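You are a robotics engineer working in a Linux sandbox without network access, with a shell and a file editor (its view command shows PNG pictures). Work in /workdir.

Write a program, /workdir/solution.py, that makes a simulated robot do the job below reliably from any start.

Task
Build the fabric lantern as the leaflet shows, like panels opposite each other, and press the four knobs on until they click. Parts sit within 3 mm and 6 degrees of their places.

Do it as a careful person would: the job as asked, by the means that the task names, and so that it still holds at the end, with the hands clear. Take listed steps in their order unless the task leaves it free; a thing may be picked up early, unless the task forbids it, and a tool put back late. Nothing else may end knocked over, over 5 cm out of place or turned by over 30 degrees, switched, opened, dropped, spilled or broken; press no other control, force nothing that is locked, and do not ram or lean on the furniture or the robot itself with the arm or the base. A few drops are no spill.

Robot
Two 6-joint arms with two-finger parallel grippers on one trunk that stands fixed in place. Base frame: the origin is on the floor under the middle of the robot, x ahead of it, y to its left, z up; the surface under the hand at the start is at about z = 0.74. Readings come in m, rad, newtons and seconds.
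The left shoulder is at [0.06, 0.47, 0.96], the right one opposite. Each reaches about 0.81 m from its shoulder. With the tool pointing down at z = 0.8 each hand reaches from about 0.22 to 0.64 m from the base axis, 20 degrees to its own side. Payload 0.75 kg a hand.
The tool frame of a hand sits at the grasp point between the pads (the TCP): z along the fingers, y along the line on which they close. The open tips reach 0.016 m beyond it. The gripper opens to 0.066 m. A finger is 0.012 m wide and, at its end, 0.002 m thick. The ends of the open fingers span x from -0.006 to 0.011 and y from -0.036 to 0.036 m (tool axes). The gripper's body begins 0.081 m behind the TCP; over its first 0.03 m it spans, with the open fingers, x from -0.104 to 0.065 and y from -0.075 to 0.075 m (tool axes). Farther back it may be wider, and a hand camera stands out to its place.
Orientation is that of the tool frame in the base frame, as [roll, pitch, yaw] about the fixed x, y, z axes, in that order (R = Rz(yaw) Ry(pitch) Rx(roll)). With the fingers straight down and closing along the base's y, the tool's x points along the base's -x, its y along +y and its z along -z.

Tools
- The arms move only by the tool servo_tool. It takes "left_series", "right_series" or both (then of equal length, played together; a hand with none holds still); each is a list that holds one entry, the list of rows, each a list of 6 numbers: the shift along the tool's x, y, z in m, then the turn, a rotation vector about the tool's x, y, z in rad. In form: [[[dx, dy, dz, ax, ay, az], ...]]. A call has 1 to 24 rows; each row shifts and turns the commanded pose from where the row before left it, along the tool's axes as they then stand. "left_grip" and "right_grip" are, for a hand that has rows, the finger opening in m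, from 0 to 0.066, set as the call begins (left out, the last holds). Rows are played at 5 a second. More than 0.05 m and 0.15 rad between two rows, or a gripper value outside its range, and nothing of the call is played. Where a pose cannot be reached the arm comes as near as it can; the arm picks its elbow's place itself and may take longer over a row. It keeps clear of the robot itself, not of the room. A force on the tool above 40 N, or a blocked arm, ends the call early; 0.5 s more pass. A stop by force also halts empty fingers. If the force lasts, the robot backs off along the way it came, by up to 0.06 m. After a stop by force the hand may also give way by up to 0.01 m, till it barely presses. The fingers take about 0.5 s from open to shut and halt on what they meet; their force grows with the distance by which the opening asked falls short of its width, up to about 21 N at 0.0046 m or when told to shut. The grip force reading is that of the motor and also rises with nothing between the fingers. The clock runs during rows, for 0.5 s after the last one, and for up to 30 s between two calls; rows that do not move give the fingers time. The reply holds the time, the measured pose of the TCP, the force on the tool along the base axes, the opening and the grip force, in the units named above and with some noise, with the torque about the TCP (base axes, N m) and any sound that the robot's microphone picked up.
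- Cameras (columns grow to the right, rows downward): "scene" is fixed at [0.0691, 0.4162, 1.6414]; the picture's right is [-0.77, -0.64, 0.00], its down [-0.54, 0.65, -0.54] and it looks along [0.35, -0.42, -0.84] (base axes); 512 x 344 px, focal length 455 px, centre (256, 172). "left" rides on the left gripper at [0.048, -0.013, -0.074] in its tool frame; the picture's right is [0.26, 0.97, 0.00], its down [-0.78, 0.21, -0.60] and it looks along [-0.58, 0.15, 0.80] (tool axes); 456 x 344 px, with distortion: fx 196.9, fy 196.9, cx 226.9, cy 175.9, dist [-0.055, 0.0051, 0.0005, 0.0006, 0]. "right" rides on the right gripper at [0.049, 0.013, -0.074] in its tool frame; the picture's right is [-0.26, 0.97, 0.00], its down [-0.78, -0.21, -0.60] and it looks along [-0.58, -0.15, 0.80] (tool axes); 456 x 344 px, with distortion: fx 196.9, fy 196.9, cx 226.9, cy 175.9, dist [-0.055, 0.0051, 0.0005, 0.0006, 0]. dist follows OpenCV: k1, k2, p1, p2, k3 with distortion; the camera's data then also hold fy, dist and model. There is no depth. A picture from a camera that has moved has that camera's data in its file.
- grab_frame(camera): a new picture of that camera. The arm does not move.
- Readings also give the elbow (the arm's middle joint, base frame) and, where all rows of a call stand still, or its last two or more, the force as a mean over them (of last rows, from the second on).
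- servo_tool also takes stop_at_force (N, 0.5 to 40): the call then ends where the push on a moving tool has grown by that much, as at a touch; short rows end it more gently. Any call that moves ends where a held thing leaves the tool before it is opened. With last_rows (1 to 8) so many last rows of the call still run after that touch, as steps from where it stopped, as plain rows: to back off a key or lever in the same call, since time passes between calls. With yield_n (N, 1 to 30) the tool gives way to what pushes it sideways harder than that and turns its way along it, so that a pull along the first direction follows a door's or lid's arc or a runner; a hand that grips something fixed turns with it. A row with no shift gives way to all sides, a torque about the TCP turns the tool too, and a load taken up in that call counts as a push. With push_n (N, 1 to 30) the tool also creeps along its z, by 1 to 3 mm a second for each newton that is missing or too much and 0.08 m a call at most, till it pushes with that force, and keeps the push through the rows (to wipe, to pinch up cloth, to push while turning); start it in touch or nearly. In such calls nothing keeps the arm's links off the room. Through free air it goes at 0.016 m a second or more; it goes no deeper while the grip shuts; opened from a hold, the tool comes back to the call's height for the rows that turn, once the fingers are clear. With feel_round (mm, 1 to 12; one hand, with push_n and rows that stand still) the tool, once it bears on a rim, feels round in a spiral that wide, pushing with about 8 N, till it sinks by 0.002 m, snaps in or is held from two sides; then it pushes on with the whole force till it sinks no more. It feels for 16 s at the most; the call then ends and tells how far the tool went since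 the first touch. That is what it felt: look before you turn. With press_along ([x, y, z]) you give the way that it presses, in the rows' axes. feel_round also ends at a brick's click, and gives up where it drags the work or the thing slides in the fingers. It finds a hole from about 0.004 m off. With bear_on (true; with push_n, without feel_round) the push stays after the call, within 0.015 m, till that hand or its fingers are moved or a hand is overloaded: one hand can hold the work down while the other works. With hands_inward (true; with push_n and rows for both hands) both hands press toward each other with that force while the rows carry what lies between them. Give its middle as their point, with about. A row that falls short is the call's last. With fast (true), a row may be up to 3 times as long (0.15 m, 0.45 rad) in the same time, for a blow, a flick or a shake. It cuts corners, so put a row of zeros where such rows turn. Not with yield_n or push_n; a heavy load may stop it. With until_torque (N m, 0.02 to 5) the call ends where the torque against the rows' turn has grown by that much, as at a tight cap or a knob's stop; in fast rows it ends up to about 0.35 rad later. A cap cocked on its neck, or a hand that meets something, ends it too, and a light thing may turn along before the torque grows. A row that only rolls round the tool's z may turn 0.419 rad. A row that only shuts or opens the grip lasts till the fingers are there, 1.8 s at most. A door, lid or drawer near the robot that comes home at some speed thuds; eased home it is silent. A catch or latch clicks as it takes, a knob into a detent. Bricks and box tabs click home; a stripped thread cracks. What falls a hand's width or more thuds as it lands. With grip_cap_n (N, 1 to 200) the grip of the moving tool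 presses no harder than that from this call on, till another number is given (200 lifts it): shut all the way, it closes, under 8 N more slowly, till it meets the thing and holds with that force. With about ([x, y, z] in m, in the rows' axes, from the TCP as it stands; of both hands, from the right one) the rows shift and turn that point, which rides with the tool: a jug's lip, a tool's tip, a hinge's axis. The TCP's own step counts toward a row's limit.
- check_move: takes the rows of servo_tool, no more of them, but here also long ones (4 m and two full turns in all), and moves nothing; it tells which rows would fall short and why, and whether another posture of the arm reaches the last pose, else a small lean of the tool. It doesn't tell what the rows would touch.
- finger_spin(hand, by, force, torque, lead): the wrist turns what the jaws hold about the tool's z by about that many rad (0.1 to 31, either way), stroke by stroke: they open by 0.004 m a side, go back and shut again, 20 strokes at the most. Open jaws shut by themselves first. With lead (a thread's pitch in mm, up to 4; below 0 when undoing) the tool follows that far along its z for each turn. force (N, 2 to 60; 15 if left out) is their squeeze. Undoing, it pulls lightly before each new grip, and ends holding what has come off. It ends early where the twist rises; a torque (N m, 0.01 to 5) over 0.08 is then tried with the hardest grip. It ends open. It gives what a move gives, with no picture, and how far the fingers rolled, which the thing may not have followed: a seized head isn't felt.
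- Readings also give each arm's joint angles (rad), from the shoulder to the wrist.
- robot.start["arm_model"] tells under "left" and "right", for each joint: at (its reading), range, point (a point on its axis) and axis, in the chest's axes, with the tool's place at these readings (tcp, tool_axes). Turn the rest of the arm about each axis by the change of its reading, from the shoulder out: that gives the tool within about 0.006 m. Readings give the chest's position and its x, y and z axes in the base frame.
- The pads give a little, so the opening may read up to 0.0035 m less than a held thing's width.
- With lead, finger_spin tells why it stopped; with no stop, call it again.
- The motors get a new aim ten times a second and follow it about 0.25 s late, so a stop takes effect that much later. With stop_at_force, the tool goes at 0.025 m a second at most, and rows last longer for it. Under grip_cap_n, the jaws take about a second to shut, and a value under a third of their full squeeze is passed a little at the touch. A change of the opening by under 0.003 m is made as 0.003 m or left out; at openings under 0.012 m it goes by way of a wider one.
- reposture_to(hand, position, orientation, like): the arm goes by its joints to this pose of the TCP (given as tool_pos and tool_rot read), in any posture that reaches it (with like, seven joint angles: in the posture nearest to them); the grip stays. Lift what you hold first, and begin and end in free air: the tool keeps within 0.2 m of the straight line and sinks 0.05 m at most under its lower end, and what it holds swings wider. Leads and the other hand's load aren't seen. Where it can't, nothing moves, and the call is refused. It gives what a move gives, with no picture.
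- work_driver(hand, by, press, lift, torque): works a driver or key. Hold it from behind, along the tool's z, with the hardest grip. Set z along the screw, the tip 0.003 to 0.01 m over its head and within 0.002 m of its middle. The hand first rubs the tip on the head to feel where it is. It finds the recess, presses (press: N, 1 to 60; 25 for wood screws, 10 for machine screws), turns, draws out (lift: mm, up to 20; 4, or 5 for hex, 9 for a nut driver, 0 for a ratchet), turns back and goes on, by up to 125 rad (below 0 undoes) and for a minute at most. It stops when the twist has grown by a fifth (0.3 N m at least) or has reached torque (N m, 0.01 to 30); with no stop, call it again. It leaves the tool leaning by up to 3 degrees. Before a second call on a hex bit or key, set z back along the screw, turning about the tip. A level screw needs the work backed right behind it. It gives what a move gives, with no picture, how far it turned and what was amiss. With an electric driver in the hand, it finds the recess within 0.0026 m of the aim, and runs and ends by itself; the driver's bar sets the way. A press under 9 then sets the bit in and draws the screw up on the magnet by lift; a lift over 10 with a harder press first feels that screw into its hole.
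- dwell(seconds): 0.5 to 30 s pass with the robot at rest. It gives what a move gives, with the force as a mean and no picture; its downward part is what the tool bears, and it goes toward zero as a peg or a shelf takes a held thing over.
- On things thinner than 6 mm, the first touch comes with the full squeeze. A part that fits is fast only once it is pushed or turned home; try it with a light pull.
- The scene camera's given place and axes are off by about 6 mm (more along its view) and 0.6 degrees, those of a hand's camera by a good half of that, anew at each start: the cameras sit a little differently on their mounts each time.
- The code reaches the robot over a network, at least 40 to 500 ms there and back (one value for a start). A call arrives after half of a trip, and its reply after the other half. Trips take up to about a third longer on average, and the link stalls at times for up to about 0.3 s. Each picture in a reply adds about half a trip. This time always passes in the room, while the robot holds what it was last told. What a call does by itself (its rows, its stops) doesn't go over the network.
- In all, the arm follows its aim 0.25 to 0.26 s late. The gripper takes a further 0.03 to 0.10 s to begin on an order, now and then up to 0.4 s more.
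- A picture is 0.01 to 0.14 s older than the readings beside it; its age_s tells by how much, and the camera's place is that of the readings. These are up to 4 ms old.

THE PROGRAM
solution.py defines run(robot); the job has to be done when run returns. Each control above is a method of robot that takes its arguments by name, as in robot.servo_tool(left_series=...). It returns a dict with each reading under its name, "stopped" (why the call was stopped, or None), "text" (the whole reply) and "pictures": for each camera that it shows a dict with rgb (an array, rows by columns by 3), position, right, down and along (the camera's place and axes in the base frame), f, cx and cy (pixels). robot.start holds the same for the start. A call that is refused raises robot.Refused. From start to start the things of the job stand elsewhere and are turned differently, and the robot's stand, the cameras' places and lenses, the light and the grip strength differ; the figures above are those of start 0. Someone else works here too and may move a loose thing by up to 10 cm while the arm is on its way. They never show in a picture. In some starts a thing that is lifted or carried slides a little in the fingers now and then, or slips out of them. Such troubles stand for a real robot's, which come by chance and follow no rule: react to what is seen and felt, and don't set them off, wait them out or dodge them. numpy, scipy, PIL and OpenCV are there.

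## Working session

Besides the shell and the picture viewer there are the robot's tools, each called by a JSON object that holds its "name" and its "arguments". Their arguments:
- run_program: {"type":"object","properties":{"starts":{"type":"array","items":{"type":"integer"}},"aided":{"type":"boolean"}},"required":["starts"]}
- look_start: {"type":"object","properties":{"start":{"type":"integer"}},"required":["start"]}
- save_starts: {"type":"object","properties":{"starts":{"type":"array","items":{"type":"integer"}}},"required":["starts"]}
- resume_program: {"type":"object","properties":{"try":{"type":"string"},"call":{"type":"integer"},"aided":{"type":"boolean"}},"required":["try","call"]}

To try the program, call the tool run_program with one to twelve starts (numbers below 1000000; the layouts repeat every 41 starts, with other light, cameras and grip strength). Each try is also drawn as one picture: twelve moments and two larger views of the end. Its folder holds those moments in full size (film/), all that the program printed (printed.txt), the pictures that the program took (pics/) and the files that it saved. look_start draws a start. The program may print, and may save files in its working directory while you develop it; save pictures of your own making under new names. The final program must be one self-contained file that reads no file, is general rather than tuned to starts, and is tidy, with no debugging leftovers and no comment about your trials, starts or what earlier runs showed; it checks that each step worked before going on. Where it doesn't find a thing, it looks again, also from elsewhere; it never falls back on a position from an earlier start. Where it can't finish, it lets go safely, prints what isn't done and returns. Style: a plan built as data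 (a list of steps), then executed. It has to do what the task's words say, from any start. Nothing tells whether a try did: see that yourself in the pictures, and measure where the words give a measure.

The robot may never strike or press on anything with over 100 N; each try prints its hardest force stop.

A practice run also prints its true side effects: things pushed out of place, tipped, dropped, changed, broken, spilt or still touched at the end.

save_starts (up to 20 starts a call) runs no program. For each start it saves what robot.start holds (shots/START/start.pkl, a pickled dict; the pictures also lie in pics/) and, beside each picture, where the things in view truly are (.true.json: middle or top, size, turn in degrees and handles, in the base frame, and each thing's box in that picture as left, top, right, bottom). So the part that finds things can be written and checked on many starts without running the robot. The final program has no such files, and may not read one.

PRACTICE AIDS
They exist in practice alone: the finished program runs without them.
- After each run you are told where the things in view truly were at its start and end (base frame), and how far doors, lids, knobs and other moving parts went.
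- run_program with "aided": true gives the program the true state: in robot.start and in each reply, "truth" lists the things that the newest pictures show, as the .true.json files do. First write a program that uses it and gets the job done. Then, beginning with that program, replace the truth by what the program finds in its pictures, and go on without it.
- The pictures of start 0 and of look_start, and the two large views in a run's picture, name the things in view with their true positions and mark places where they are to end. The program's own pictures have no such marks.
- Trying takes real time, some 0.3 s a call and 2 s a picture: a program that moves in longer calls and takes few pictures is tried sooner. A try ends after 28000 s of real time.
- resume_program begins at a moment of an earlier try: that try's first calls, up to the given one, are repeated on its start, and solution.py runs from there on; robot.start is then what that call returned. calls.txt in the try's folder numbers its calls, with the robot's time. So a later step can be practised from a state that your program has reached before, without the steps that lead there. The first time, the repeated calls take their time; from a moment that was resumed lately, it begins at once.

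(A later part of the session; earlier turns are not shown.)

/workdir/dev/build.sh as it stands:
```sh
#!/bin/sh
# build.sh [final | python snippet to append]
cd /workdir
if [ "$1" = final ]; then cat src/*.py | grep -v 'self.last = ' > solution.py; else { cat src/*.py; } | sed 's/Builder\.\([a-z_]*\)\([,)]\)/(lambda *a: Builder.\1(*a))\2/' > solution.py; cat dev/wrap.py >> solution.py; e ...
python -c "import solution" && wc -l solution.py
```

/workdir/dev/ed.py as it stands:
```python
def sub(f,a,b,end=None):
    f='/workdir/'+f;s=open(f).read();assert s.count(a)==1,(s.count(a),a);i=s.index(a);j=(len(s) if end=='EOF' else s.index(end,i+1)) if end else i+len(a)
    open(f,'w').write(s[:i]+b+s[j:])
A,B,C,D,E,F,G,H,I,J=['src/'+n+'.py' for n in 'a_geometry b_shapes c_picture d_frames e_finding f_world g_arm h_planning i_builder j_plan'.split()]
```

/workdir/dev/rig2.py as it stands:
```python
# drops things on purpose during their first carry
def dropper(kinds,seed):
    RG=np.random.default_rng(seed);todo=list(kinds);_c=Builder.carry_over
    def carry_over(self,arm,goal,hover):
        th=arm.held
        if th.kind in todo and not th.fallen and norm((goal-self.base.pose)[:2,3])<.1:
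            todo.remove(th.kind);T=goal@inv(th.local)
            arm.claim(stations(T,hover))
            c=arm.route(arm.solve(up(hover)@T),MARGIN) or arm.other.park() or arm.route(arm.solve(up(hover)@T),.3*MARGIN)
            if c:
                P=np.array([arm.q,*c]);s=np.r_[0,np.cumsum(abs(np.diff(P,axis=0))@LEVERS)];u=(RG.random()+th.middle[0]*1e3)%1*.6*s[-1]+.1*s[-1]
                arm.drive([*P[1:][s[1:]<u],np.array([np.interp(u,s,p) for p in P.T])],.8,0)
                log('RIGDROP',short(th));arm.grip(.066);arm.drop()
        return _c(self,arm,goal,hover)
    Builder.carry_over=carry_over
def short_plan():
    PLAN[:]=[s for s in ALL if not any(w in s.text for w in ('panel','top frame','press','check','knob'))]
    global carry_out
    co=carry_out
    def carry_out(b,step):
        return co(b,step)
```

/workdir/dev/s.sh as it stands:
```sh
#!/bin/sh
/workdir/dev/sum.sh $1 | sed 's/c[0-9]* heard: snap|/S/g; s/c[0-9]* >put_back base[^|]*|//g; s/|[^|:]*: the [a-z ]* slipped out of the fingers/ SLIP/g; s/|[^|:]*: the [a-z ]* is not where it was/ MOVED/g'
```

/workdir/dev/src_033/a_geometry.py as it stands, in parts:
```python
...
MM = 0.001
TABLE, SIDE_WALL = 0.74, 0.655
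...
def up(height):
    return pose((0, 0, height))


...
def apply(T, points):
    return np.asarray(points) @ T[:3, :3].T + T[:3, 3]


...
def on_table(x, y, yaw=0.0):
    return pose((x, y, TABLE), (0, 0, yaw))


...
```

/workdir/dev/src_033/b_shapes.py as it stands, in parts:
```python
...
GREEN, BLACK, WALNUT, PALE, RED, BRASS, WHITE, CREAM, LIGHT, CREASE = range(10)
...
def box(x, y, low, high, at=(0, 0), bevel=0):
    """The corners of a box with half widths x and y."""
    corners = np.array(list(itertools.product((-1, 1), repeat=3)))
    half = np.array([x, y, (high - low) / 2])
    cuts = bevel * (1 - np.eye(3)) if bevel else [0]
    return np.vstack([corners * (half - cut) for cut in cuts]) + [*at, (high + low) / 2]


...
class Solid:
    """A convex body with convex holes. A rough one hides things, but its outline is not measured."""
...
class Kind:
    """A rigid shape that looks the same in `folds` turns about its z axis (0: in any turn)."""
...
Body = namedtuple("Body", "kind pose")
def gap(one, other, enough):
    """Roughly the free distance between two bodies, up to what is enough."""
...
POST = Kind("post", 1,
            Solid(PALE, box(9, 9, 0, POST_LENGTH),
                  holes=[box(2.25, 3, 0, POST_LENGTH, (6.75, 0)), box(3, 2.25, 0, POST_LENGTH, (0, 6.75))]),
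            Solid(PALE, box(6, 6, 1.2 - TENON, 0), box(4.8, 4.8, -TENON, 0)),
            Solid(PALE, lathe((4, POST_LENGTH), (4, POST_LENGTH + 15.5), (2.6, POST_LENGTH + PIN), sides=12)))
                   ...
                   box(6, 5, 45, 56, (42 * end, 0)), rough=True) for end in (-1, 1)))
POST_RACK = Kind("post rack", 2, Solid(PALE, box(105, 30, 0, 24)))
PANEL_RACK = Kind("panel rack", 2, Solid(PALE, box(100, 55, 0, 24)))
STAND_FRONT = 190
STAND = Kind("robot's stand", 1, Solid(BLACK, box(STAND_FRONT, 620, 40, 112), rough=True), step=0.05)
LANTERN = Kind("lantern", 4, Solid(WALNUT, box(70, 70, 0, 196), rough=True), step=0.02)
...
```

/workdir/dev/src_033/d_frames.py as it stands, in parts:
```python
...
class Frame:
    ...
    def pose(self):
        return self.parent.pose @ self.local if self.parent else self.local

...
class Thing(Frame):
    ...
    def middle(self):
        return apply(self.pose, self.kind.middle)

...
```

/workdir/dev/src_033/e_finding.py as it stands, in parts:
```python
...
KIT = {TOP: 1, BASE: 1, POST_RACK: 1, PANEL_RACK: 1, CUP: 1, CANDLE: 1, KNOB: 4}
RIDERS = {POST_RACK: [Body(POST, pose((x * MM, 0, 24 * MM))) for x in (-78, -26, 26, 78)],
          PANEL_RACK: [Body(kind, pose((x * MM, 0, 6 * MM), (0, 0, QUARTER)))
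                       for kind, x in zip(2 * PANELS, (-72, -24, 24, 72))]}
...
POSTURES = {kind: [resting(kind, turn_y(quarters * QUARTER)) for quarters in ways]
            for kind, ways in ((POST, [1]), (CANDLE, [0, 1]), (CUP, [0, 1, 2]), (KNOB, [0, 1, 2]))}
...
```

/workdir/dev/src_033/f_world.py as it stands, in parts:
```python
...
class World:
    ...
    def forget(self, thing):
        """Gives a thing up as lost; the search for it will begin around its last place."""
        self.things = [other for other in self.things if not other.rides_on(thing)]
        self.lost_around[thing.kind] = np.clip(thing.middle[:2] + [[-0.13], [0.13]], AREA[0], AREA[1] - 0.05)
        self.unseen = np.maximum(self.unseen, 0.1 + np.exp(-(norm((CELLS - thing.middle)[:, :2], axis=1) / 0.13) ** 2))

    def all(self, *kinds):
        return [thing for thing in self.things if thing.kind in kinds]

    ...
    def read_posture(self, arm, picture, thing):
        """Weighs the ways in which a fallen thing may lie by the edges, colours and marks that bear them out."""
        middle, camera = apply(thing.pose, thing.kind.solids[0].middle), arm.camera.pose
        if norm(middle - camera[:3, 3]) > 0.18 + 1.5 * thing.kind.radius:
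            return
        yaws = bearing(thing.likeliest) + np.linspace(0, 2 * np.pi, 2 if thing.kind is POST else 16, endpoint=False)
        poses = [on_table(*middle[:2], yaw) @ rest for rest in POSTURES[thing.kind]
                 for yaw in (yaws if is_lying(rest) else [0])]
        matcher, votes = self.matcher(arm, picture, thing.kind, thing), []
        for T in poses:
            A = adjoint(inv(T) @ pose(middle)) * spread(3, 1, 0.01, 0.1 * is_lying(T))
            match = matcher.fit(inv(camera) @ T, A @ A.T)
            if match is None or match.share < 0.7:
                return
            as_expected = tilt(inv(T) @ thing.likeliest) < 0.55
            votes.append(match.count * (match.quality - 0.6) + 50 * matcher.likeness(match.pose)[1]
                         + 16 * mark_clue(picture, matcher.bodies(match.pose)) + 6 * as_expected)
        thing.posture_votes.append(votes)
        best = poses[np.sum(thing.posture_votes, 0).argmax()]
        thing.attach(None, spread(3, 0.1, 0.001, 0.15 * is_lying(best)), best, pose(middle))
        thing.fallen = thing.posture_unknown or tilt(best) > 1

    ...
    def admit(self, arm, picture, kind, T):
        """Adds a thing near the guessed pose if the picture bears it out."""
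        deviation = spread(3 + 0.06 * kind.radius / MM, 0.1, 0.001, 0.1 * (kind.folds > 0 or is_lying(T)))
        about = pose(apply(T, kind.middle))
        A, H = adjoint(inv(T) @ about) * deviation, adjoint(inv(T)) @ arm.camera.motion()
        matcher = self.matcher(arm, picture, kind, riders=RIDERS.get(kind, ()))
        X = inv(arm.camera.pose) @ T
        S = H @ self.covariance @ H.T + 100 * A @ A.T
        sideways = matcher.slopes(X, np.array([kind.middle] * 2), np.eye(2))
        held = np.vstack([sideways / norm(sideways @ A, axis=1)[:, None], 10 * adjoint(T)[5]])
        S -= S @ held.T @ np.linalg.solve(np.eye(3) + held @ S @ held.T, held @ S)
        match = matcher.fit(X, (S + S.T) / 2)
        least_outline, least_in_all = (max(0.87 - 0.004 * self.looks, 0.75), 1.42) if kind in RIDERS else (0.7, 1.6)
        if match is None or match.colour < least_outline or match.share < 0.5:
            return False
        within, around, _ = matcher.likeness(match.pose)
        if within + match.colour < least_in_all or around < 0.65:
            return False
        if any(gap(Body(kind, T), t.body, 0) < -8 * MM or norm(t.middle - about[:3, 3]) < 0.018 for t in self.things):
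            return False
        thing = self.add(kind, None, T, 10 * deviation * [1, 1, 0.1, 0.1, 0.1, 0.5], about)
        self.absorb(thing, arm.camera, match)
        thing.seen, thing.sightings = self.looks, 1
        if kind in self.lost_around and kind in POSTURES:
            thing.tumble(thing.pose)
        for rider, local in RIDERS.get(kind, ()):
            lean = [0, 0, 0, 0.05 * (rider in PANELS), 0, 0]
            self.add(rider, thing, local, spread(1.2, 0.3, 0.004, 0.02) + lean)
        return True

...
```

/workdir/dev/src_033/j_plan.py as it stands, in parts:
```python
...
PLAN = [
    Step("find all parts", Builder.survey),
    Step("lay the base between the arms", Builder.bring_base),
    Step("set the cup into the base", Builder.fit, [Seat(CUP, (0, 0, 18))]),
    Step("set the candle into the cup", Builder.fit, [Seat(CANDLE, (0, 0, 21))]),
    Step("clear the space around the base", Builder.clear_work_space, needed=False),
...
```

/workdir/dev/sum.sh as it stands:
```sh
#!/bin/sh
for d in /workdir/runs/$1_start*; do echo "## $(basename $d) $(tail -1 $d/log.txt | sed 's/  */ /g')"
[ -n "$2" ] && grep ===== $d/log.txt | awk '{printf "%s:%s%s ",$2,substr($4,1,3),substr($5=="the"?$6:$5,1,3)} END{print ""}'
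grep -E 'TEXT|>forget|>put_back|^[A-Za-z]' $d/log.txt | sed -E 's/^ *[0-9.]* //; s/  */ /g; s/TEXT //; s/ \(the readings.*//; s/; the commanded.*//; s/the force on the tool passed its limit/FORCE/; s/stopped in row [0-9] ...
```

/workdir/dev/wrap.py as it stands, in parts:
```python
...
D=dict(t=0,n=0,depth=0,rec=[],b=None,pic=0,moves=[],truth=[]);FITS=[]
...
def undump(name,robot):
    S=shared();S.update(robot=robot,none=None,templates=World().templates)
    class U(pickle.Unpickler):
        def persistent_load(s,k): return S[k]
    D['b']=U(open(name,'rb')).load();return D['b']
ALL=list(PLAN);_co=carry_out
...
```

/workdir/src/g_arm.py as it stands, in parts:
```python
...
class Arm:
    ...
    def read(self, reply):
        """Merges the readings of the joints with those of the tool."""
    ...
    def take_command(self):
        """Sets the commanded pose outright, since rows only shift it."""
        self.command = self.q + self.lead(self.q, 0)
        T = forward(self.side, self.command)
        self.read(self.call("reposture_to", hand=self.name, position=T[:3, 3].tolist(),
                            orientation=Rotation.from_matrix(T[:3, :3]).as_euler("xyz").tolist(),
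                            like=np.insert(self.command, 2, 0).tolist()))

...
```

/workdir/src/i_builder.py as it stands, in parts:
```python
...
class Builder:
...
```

```bash
cd /workdir && dev/s.sh 035; grep -hE "RIGDROP|FOUND post\[" runs/035*/log.txt | cut -c1-90
```

```text
## 035_start31  548.8 c288 real 664 cpu 65
c164 heard: thud|c164 >forget post[458. 62. 953.] SLIP|The lantern is built.|
## 035_start32  773.1 c395 real 827 cpu 116
c201 heard: thud|c201 >forget post[554. 261. 958.] SLIP|c217 >forget post[516. 290. 749.]|stand post 1 in its socket: no post was found|c243 >forget post[498. 300. 749.]|stand post 1 in its socket: no post was found|c308 >forget post[503. 287. 749.]|stand post 1 in its socket: no post was found|Not done: stand post 1 in its socket|
## 035_start34  787.8 c385 real 865 cpu 116
c196 heard: thud|c196 >forget post[ 526. 141. 1031.] SLIP|stand post 1 in its socket: no post was found|c288 >forget post[518. 168. 749.]|stand post 1 in its socket: no post was found|c341 >forget post[ 161. -459. 749.]|stand post 1 in its socket: no post was found|Not done: stand post 1 in its socket|
## 035_start35  659.1 c329 real 778 cpu 80
c61 heard: thud|c61 (right hand): the held thing left the tool|c62 >forget knob[ 343. -384. 786.] SLIP|lay the base between the arms: the fingers missed the base|c90 >forget base[ 478. -109. 752.]|c163 heard: thud, thud|c163 >forget post[ 453. 34. 1018.] SLIP|The lantern is built.|
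## 035_start36  793.1 c349 real 830 cpu 107
c156 heard: thud|c156 >forget post[ 552. 186. 1036.] SLIP|stand post 1 in its socket: no post was found|c287 >forget post[506. 248. 749.]|stand post 1 in its socket: no post was found|Not done: stand post 1 in its socket|
## 035_start37  623.5 c323 real 722 cpu 79
c166 heard: thud|c166 >forget post[452. 43. 977.] SLIP|The lantern is built.|
 334.3 c163   RIGDROP post[458.  63. 953.]
 363.1 c180    FOUND post[439. -33. 749.] tilt 90
 378.3 c200   RIGDROP post[553. 260. 958.]
 403.6 c215    FOUND post[516. 290. 749.] tilt 90
 445.4 c235    FOUND post[496. 292. 749.] tilt 90
 555.8 c294    FOUND post[511. 289. 749.] tilt 90
 735.5 c377    FOUND post[515. 285. 749.] tilt 90
 376.7 c195   RIGDROP post[ 526.  141. 1030.]
 564.7 c285    FOUND post[518. 168. 749.] tilt 90
 674.9 c336    FOUND post[ 161. -459.  749.] tilt 90
 333.0 c162   RIGDROP post[ 452.   34. 1018.]
 360.1 c177    FOUND post[437. 170. 749.] tilt 90
 340.5 c155   RIGDROP post[ 551.  185. 1036.]
 636.4 c285    FOUND post[506. 248. 749.] tilt 90
 333.8 c165   RIGDROP post[452.  44. 976.]
 359.1 c178    FOUND post[375. 107. 749.] tilt 90
```

```bash
cd /workdir && cat > /tmp/e.py <<'EOF'
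exec(open('dev/ed.py').read())
sub(B, '''POST_RACK = Kind("post rack", 2, Solid(PALE, box(105, 30, 0, 24)))
PANEL_RACK = Kind("panel rack", 2, Solid(PALE, box(100, 55, 0, 24)))
STAND_FRONT = 190
''', '''RACK_TOP, STAND_FRONT = 24, 190
POST_RACK = Kind("post rack", 2, Solid(PALE, box(105, 30, 0, RACK_TOP)))
PANEL_RACK = Kind("panel rack", 2, Solid(PALE, box(100, 55, 0, RACK_TOP)))
''')
sub(E, '''pose((x * MM, 0, 24 * MM))''', '''pose((x * MM, 0, RACK_TOP * MM))''')
sub(F, '''        """Adds a thing near the guessed pose if the picture bears it out."""
''', '''        """Adds a thing near the guessed pose if the picture bears it out. A post may lie on top of a rack."""
        if kind is POST and any(gap(Body(kind, T), rack.body, 0) < -3 * MM for rack in self.all(*RIDERS)):
            sight = arm.camera.pose[:3, 3] - apply(T, kind.middle)
            T = pose(sight * RACK_TOP * MM / sight[2]) @ T
''')
sub(F, '''        poses = [on_table(*middle[:2], yaw) @ rest for rest in POSTURES[thing.kind]
''', '''        support = up(RACK_TOP * MM * (thing.kind is POST and middle[2] > TABLE + RACK_TOP * MM))
        poses = [support @ on_table(*middle[:2], yaw) @ rest for rest in POSTURES[thing.kind]
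''')
EOF
python /tmp/e.py; dev/build.sh "$(cat dev/rig2.py)
dropper([POST],5);short_plan()"; cat dev/rp.py; ls runs/035_start32/ck*; grep -n "=====" runs/035_start3[246]/log.txt | grep "post 1"
```

```text
2386 solution.py
# replay of a recorded run through the current filter code:  rp.py RUN upto [show_from] ; keeps overlays in /tmp/rp/
import glob
for _f in sorted(glob.glob('/workdir/src/*.py')): exec(compile(open(_f).read(),_f,'exec'))
exec(open('/workdir/dev/wrap.py').read())
import re,json
NM={'lantern base':BASE,'brass candle cup':CUP,'battery candle':CANDLE,'grooved post':POST,'red lantern panel':RED_PANEL,'cream lantern panel':CREAM_PANEL,'lantern top frame':TOP,'red knob':KNOB,'post block':POST_RACK,'panel block':PANEL_RACK}
def true_of(th,T):
    c=[np.array(t['centre']) for t in T if NM.get(t['name']) is th.kind]
    c=min(c,key=lambda p:norm(p-th.middle)) if c else None
    return c if c is not None and norm(c-th.middle)<.035 else None
def replay(runname,upto,hook=None,show=1e9):
    global log
    d='/workdir/runs/%s/'%runname;rec=pickle.load(open(d+'rec2.pkl','rb'))[0];os.makedirs('/tmp/rp/'+runname,exist_ok=True);os.chdir('/tmp/rp/'+runname)
    ev={}
    for l in open(d+'log.txt'):
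        if m:=re.match(r' *\S+ c(\d+) +(>.*|=====.*)',l): ev.setdefault(int(m[1]),[]).append(m[2])
    pics={h:[p for p in sorted(glob.glob(d+'pics/*_%s.png'%h),key=lambda p:int(p.split('/')[-1].split('_')[0]))][1:] for h in('left','right')}
    log=lambda *a:D['n']>=show and print('c%d'%D['n'],*a)
    class R: start=rec[0][2]
    Arm.take_command=lambda a:None;D['n']=0;D['quiet']=1;D.pop('ins',0);b=Builder(R);w=b.world;A={a.name:a for a in b.arms};carry=None;seat=None;slide=2;done=None;last=None
    for n,(name,k,o) in enumerate(rec[:upto+1]):
        D['n']=n;D['quiet']=n<show
        if name=='grab_frame':
            a=A[k['camera']];p=dict(o['pictures'][a.name]);p['rgb']=cv2.imread(pics[a.name].pop(0))[...,::-1].copy()
            for x in b.arms:
                if x.held and last!='grab_frame':
                    Arm.look=lambda a:None;b.look_at_load(x,slide);slide=.1
                    if 'ins' in D: D['ins'][1].loosen(*D['ins'][1].play(.2,.002))
            if hook: hook(b,a,n,p,o,0)
            a.see(p)
            if hook: hook(b,a,n,p,o,1)
        elif n:
            for a in b.arms:
                a.read(o);g=k.get(a.name+'_grip')
                if g==0 and carry and a.opening>.002:
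                    th=carry;G=inv(th.pose)@a.hand.pose
                    b.take_hold(Carry(0,th,a,*[min((T for c,T in HANDLING[th.kind].grasps),key=lambda T:norm(twist_of(inv(T)@G)*[9,9,9,1,1,1]))]*2,None));slide=2
                elif g and a.held:
                    th=a.held
                    if 'ins' in D: th.attach(D['ins'][1],spread(1,1.5,.015,.02*(th.kind.folds>0)));done=D['ins'];done[1].loosen(*done[1].play(.5,.005));a.held=None
                    else: th.attach(None,spread(.1,.1,.001,0),on_table(*th.pose[:2,3],heading(th.pose)));a.held=None;th.loosen(*th.play(3,.04))
                if a.held and 'ins' in D and (inv(D['ins'][1].pose@D['ins'][2])@a.held.pose)[2,3]<(HANDLING[a.held.kind].entry+2)*MM: slide=1
        last=name
        for e in ev.get(n,[]):
            if e.startswith('====='):
                if done: done[0].attach(done[1],spread(.3,.15,.003,.025*(done[0].kind is POST)+.004),done[2]);done[0].seat=seat;done=None
                D.pop('ins',0);st=next(s for s in ALL if s.text==e[6:].strip());seat=st.arguments[0] if st.arguments else None
                if 'the cup into' in e:
                    B=w.all(BASE)[0];B.rename_sides(turn_z(QUARTER*round((-1.17-heading(B.pose))/QUARTER)))
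            if m:=re.match(r'>seize +([a-z ]+)\[(.*?)\]',e): carry=min([t for t in w.things if t.kind.name==m[1]],key=lambda t:norm(t.middle*1e3-np.array(m[2].split(),float)),default=None)
            if e.startswith('>insert'):
                th=next(a.held for a in b.arms if a.held);B=w.all(BASE)[0]
                D['ins']=th,B,min(turnings(th.kind,seat.local),key=lambda T:norm(twist_of(inv(B.pose@T)@th.pose)[3:]))
    return b
if __name__=='__main__':
    E={}
    def hook(b,a,n,p,o,post):
        h=[x.held for x in b.arms if x.held]
        if post and h and 'ins' in D:
            t,tb=true_of(h[0],o['truth']),true_of(D['ins'][1],o['truth'])
            q=[x for x in D['q'] if x[0]=='*']
            if t is not None and tb is not None: E.setdefault(h[0],[]).append((n,a.held is h[0],(h[0].middle-D['ins'][1].middle-t+tb)*1e3,q[0].split(':')[1]+'!'*('!' in q[0]) if q else '-'))
    t=time.time();b=replay(sys.argv[1],int(sys.argv[2]),hook,int(sys.argv[3]) if sys.argv[3:] else 1e9)
    for th,L in E.items():
        X=np.array([x[2] for x in L]);print(sys.argv[1][-7:],th.kind.name[:4],'c%d'%L[0][0],'n',len(L),'err',X[1:].mean(0),'max',abs(X[1:]).max(0),'own',*[x[3] for x in L if x[1]][:3],'watch',*[x[3] for x in L if not x[1]][:3])
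    print('%.0f s'%(time.time()-t))
runs/035_start32/ck100.pkl
runs/035_start32/ck134.pkl
runs/035_start32/ck169.pkl
runs/035_start32/ck190.pkl
runs/035_start32/ck2.pkl
runs/035_start32/ck32.pkl
runs/035_start32/ck393.pkl
runs/035_start32/log.txt:270: 356.7 c190  ===== stand post 1 in its socket
runs/035_start34/log.txt:267: 355.3 c185  ===== stand post 1 in its socket
runs/035_start36/log.txt:220: 319.9 c146  ===== stand post 1 in its socket
```

{"name": "run_program", "arguments": {"starts": [32,34,36,38], "aided": true}}

```text
start 32: the program ran to its end; ended at 597 s after 311 calls; force stops 0; side effects: none; picture: runs/036_start32/film.png
truly, at the start (base frame, m): lantern base middle [0.473, -0.035, 0.752], turned 18.0 degrees; brass candle cup middle [0.31, -0.247, 0.75], turned -94.0 degrees; battery candle middle [0.343, -0.17, 0.769], turned -176.0 degrees; grooved post middle [0.505, 0.341, 0.835], turned 178.0 degrees; red lantern panel middle [0.498, -0.213, 0.815], turned 0.0 degrees; grooved post middle [0.503, 0.289, 0.835], turned 88.0 degrees; cream lantern panel middle [0.499, -0.255, 0.815], turned 0.0 degrees; grooved post middle [0.502, 0.237, 0.835], turned 88.0 degrees; red lantern panel middle [0.499, -0.303, 0.815], turned 0.0 degrees; grooved post middle [0.501, 0.185, 0.835], turned 178.0 degrees; cream lantern panel middle [0.499, -0.357, 0.815], turned 0.0 degrees; lantern top frame middle [0.337, 0.294, 0.768], turned -93.0 degrees; red knob middle [0.4, 0.133, 0.749], turned 20.0 degrees; red knob middle [0.354, 0.046, 0.749], turned 12.0 degrees; red knob middle [0.348, -0.024, 0.749], turned 109.0 degrees; red knob middle [0.247, 0.023, 0.749], turned -23.0 degrees
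truly, at the end (base frame, m): lantern base middle [0.292, -0.071, 0.752], turned 21.0 degrees; brass candle cup middle [0.291, -0.071, 0.767], turned -74.0 degrees; battery candle middle [0.292, -0.071, 0.79], turned -171.0 degrees; grooved post middle [0.357, -0.1, 0.835], turned 111.0 degrees; red lantern panel middle [0.498, -0.213, 0.815], turned 0.0 degrees; grooved post middle [0.264, -0.136, 0.835], turned 21.0 degrees; cream lantern panel middle [0.499, -0.255, 0.815], turned 0.0 degrees; grooved post middle [0.227, -0.042, 0.835], turned -68.0 degrees; red lantern panel middle [0.499, -0.303, 0.815], turned 0.0 degrees; grooved post middle [0.32, -0.006, 0.835], turned -159.0 degrees; cream lantern panel middle [0.499, -0.357, 0.815], turned 0.0 degrees; lantern top frame middle [0.337, 0.294, 0.768], turned -93.0 degrees; red knob middle [0.4, 0.133, 0.749], turned 20.0 degrees; red knob middle [0.496, -0.484, 0.749], turned -48.0 degrees; red knob middle [0.345, -0.433, 0.749], turned 69.0 degrees; red knob middle [0.344, 0.441, 0.749], turned -43.0 degrees

start 34: the program ran to its end; ended at 616 s after 328 calls; force stops 0; side effects: none; picture: runs/036_start34/film.png
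truly, at the start (base frame, m): lantern base middle [0.365, 0.016, 0.752], turned -100.0 degrees; brass candle cup middle [0.253, -0.147, 0.75], turned 124.0 degrees; battery candle middle [0.225, 0.006, 0.769], turned -164.0 degrees; grooved post middle [0.501, 0.257, 0.835], turned -178.0 degrees; red lantern panel middle [0.446, -0.271, 0.815], turned -3.0 degrees; grooved post middle [0.502, 0.205, 0.835], turned 92.0 degrees; cream lantern panel middle [0.444, -0.312, 0.815], turned -3.0 degrees; grooved post middle [0.504, 0.153, 0.835], turned 92.0 degrees; red lantern panel middle [0.442, -0.36, 0.815], turned -3.0 degrees; grooved post middle [0.505, 0.101, 0.835], turned -178.0 degrees; cream lantern panel middle [0.439, -0.414, 0.815], turned -3.0 degrees; lantern top frame middle [0.275, 0.32, 0.768], turned -91.0 degrees; red knob middle [0.237, -0.051, 0.749], turned 114.0 degrees; red knob middle [0.423, -0.111, 0.749], turned -98.0 degrees; red knob middle [0.289, 0.158, 0.749], turned 176.0 degrees; red knob middle [0.478, 0.008, 0.749], turned -51.0 degrees
truly, at the end (base frame, m): lantern base middle [0.297, -0.064, 0.752], turned -67.0 degrees; brass candle cup middle [0.297, -0.064, 0.767], turned 174.0 degrees; battery candle middle [0.297, -0.064, 0.79], turned 93.0 degrees; grooved post middle [0.324, 0.002, 0.835], turned -156.0 degrees; red lantern panel middle [0.446, -0.271, 0.815], turned -3.0 degrees; grooved post middle [0.231, -0.037, 0.835], turned -67.0 degrees; cream lantern panel middle [0.444, -0.312, 0.815], turned -3.0 degrees; grooved post middle [0.27, -0.13, 0.835], turned 23.0 degrees; red lantern panel middle [0.442, -0.36, 0.815], turned -3.0 degrees; grooved post middle [0.362, -0.09, 0.835], turned 113.0 degrees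; cream lantern panel middle [0.439, -0.414, 0.815], turned -3.0 degrees; lantern top frame middle [0.275, 0.32, 0.768], turned -91.0 degrees; red knob middle [0.332, -0.526, 0.749], turned 114.0 degrees; red knob middle [0.501, -0.174, 0.749], turned -97.0 degrees; red knob middle [0.289, 0.158, 0.749], turned 176.0 degrees; red knob middle [0.501, -0.099, 0.749], turned -52.0 degrees

start 36: the program ran to its end; ended at 898 s after 466 calls; force stops 0; side effects: none; picture: runs/036_start36/film.png
truly, at the start (base frame, m): lantern base middle [0.447, -0.033, 0.752], turned 174.0 degrees; battery candle middle [0.453, 0.101, 0.769], turned 151.0 degrees; grooved post middle [0.549, 0.351, 0.835], turned 156.0 degrees; red lantern panel middle [0.45, -0.25, 0.815], turned 8.0 degrees; grooved post middle [0.528, 0.303, 0.835], turned 66.0 degrees; cream lantern panel middle [0.456, -0.291, 0.815], turned 8.0 degrees; grooved post middle [0.507, 0.256, 0.835], turned 66.0 degrees; red lantern panel middle [0.462, -0.339, 0.815], turned 8.0 degrees; grooved post middle [0.486, 0.208, 0.835], turned 156.0 degrees; cream lantern panel middle [0.47, -0.393, 0.815], turned 8.0 degrees; lantern top frame middle [0.309, 0.285, 0.768], turned -179.0 degrees; red knob middle [0.301, 0.093, 0.749], turned -34.0 degrees; red knob middle [0.386, -0.157, 0.749], turned -152.0 degrees; red knob middle [0.342, 0.154, 0.749], turned -75.0 degrees; red knob middle [0.274, 0.039, 0.749], turned -158.0 degrees; panel block middle [0.46, -0.318, 0.752], turned -82.0 degrees
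truly, at the end (base frame, m): lantern base middle [0.286, -0.07, 0.752], turned -158.0 degrees; brass candle cup middle [0.286, -0.071, 0.767], turned -150.0 degrees; battery candle middle [0.286, -0.072, 0.79], turned 82.0 degrees; grooved post middle [0.314, -0.006, 0.835], turned -158.0 degrees; red lantern panel middle [0.45, -0.25, 0.815], turned 8.0 degrees; grooved post middle [0.221, -0.042, 0.835], turned -68.0 degrees; cream lantern panel middle [0.456, -0.291, 0.815], turned 8.0 degrees; grooved post middle [0.258, -0.136, 0.835], turned 22.0 degrees; red lantern panel middle [0.462, -0.339, 0.815], turned 8.0 degrees; grooved post middle [0.351, -0.098, 0.835], turned 112.0 degrees; cream lantern panel middle [0.47, -0.393, 0.815], turned 8.0 degrees; lantern top frame middle [0.309, 0.285, 0.768], turned -179.0 degrees; red knob middle [0.294, 0.076, 0.749], turned -10.0 degrees; red knob middle [0.292, -0.334, 0.749], turned -132.0 degrees; red knob middle [0.342, 0.154, 0.749], turned -75.0 degrees; red knob middle [0.292, -0.259, 0.749], turned -78.0 degrees

start 38: the program ran to its end; ended at 680 s after 358 calls; force stops 0; side effects: none; picture: runs/036_start38/film.png
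truly, at the start (base frame, m): lantern base middle [0.561, -0.032, 0.752], turned 150.0 degrees; brass candle cup middle [0.335, 0.023, 0.75], turned -128.0 degrees; battery candle middle [0.458, 0.101, 0.769], turned 64.0 degrees; grooved post middle [0.682, 0.29, 0.835], turned 140.0 degrees; red lantern panel middle [0.582, -0.3, 0.815], turned -6.0 degrees; grooved post middle [0.649, 0.25, 0.835], turned 50.0 degrees; cream lantern panel middle [0.577, -0.342, 0.815], turned -6.0 degrees; grooved post middle [0.616, 0.21, 0.835], turned 50.0 degrees; red lantern panel middle [0.572, -0.389, 0.815], turned -6.0 degrees; grooved post middle [0.583, 0.17, 0.835], turned 140.0 degrees; cream lantern panel middle [0.567, -0.443, 0.815], turned -6.0 degrees; lantern top frame middle [0.396, 0.236, 0.768], turned 46.0 degrees; red knob middle [0.53, -0.184, 0.749], turned 62.0 degrees; red knob middle [0.439, -0.162, 0.749], turned 68.0 degrees; red knob middle [0.336, -0.159, 0.749], turned 174.0 degrees; red knob middle [0.391, -0.106, 0.749], turned -153.0 degrees
truly, at the end (base frame, m): lantern base middle [0.35, -0.075, 0.752], turned 117.0 degrees; brass candle cup middle [0.35, -0.075, 0.767], turned -125.0 degrees; battery candle middle [0.35, -0.076, 0.79], turned 35.0 degrees; grooved post middle [0.682, 0.29, 0.835], turned 140.0 degrees; red lantern panel middle [0.582, -0.3, 0.815], turned -6.0 degrees; grooved post middle [0.557, 0.205, 0.771], turned -114.0 degrees; cream lantern panel middle [0.577, -0.342, 0.815], turned -6.0 degrees; grooved post middle [0.615, 0.21, 0.835], turned 49.0 degrees; red lantern panel middle [0.572, -0.389, 0.815], turned -6.0 degrees; grooved post middle [0.582, 0.169, 0.835], turned 146.0 degrees; cream lantern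 panel middle [0.567, -0.443, 0.815], turned -6.0 degrees; lantern top frame middle [0.396, 0.236, 0.768], turned 46.0 degrees; red knob middle [0.53, -0.184, 0.749], turned 62.0 degrees; red knob middle [0.445, -0.215, 0.749], turned 68.0 degrees; red knob middle [0.368, -0.364, 0.749], turned 154.0 degrees; red knob middle [0.32, -0.288, 0.749], turned -153.0 degrees
```

```bash
cd /workdir && dev/s.sh 036; grep -hE "RIGDROP|FOUND post\[" runs/036*/log.txt | cut -c1-90
```

```text
## 036_start32  596.6 c311 real 777 cpu 84
c166 heard: thud|c166 >forget post[471. 28. 938.] SLIP|The lantern is built.|
## 036_start34  616.1 c328 real 779 cpu 87
c187 heard: thud|c187 >forget post[415. -41. 961.] SLIP|The lantern is built.|
## 036_start36  897.6 c466 real 1133 cpu 102
c52 (right hand): the held thing left the tool|c53 >forget cup[ 243. -207. 817.] SLIP|c228 heard: thud|c228 >forget post[472. 46. 982.] SLIP|The lantern is built.|
## 036_start38  680.1 c358 real 811 cpu 107
c171 heard: thud|c171 >forget post[ 629. 185. 1004.] SLIP|stand post 1 in its socket: no post was found|Not done: stand post 1 in its socket|
 343.0 c165   RIGDROP post[471.  29. 938.]
 349.8 c170    FOUND post[357.  58. 749.] tilt 90
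 359.1 c186   RIGDROP post[414. -40. 960.]
 362.9 c189    FOUND post[396.  93. 749.] tilt 90
 480.9 c227   RIGDROP post[472.  46. 982.]
 485.8 c230    FOUND post[359.  95. 749.] tilt 90
 303.9 c170   RIGDROP post[ 629.  185. 1005.]
```

```bash
cd /workdir && cat > dev/res_drop.py <<'EOF'
def resume_dropped(table):
    i=lambda t:next(k for k,s in enumerate(ALL) if t in s.text)
    PLAN[:]=ALL[i('stand post 1'):i('stand post 4')+1]+ALL[-1:]
    def init(s,r):
        runname,ck,xy=table[min(table,key=lambda t:abs(t-r.start['t']))]
        s.__dict__=undump('/workdir/runs/%s/ck%d.pkl'%(runname,ck),r).__dict__;D['b']=s;D['n']=ck
        for a in s.arms: a.read(r.start)
        for a in s.arms: a.take_command()
        s.world.forget(min(s.world.all(POST),key=lambda t:norm(t.middle[:2]-xy)))
    Builder.__init__=init
resume_dropped({380.3:('035_start32',190,(.503,.289)),377.9:('035_start34',185,(.504,.153)),342:('035_start36',146,(.507,.256))})
EOF
dev/build.sh "$(cat dev/res_drop.py)"; grep -h "heard: thud" runs/035_start3[246]/log.txt; sed -n 200,203p runs/035_start32/calls.txt | cut -c1-100
```

```text
2375 solution.py
 379.3 c201   TEXT heard: thud
 378.1 c196   TEXT heard: thud
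 342.3 c156   TEXT heard: thud
200 378.3 s servo_tool
201 379.3 s servo_tool
202 381.8 s servo_tool
203 381.9 s grab_frame
```

{"name": "resume_program", "arguments": {"try": "035_start36", "call": 156}}

```text
start 36: the program ran to its end; ended at 711 s after 189 calls; force stops 0; side effects: none; picture: runs/037_start36/film.png
truly, at the start (base frame, m): lantern base middle [0.447, -0.033, 0.752], turned 174.0 degrees; battery candle middle [0.453, 0.101, 0.769], turned 151.0 degrees; grooved post middle [0.549, 0.351, 0.835], turned 156.0 degrees; red lantern panel middle [0.45, -0.25, 0.815], turned 8.0 degrees; grooved post middle [0.528, 0.303, 0.835], turned 66.0 degrees; cream lantern panel middle [0.456, -0.291, 0.815], turned 8.0 degrees; grooved post middle [0.507, 0.256, 0.835], turned 66.0 degrees; red lantern panel middle [0.462, -0.339, 0.815], turned 8.0 degrees; grooved post middle [0.486, 0.208, 0.835], turned 156.0 degrees; cream lantern panel middle [0.47, -0.393, 0.815], turned 8.0 degrees; lantern top frame middle [0.309, 0.285, 0.768], turned -179.0 degrees; red knob middle [0.301, 0.093, 0.749], turned -34.0 degrees; red knob middle [0.386, -0.157, 0.749], turned -152.0 degrees; red knob middle [0.342, 0.154, 0.749], turned -75.0 degrees; red knob middle [0.274, 0.039, 0.749], turned -158.0 degrees; panel block middle [0.46, -0.318, 0.752], turned -82.0 degrees
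truly, at the end (base frame, m): lantern base middle [0.287, -0.07, 0.752], turned -159.0 degrees; brass candle cup middle [0.286, -0.07, 0.767], turned -152.0 degrees; battery candle middle [0.287, -0.07, 0.79], turned 100.0 degrees; grooved post middle [0.316, -0.005, 0.835], turned -160.0 degrees; red lantern panel middle [0.45, -0.25, 0.815], turned 8.0 degrees; grooved post middle [0.223, -0.041, 0.835], turned -69.0 degrees; cream lantern panel middle [0.456, -0.291, 0.815], turned 8.0 degrees; grooved post middle [0.258, -0.135, 0.835], turned 21.0 degrees; red lantern panel middle [0.462, -0.339, 0.815], turned 8.0 degrees; grooved post middle [0.352, -0.099, 0.835], turned 111.0 degrees; cream lantern panel middle [0.47, -0.393, 0.815], turned 8.0 degrees; lantern top frame middle [0.309, 0.285, 0.768], turned -179.0 degrees; red knob middle [0.301, 0.093, 0.749], turned -34.0 degrees; red knob middle [0.293, -0.357, 0.749], turned -172.0 degrees; red knob middle [0.342, 0.154, 0.749], turned -75.0 degrees; red knob middle [0.292, -0.282, 0.749], turned -118.0 degrees
```

```bash
cd /workdir && d=$(ls -d runs/037*); echo $d; grep -E ">seize|>set_aside|FOUND|forget|^[A-Za-z]|>insert|TEXT|=====" $d/log.txt | cut -c1-150 | head -40
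```

```text
runs/037_start36
 344.3 c148  >forget  post[511. 255. 835.]
 344.3 c148  ===== stand post 1 in its socket
 372.6 c159    FOUND post[ 175. -382.  749.] tilt 90
 381.0 c163    >forget  post[ 175. -385.  749.]
 399.9 c173    FOUND post[481. 251. 773.] tilt 90
 417.2 c181   >set_aside  post[481. 251. 773.] post[ 50. -50.  24.]
 417.2 c181    >seize  post[481. 251. 773.] left cost 12.4 lean 66 goal [226. -43. 764.]
 450.3 c189    >insert  post[224. -42. 864.] base[291. -71. 752.]  
 495.8 c219   >seize  post[225. -42. 835.] right cost 0.2 lean 0 goal [ 261. -136.  764.]
 517.1 c227   >insert  post[ 259. -134.  865.] base[290. -71. 752.]  
 536.5 c242  ===== stand post 2 in its socket
 536.5 c242   >seize  post[490. 207. 836.] left cost 1.2 lean 25 goal [ 355. -101.  764.]
 559.6 c251   >insert  post[ 354. -102.  865.] base[291. -72. 752.]  
 617.1 c287  ===== stand post 3 in its socket
 617.1 c287   >seize  post[532. 302. 836.] left cost 0.5 lean 0 goal [226. -43. 764.]
 639.0 c295   >insert  post[223. -43. 865.] base[291. -72. 752.]  
 659.3 c309  ===== stand post 4 in its socket
 659.3 c309   >seize  post[553. 350. 836.] left cost 0.4 lean 0 goal [320.  -6. 764.]
 679.5 c317   >insert  post[320.  -5. 865.] base[291. -71. 752.]  
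 698.5 c332  ===== take the hands away
The lantern is built.
```

```bash
cd /workdir && dev/build.sh '' && rm -rf dev/src_038 && cp -r src dev/src_038; awk 'length > 120 {print FILENAME": "FNR": "length}' src/*.py
```

```text
2365 solution.py
```

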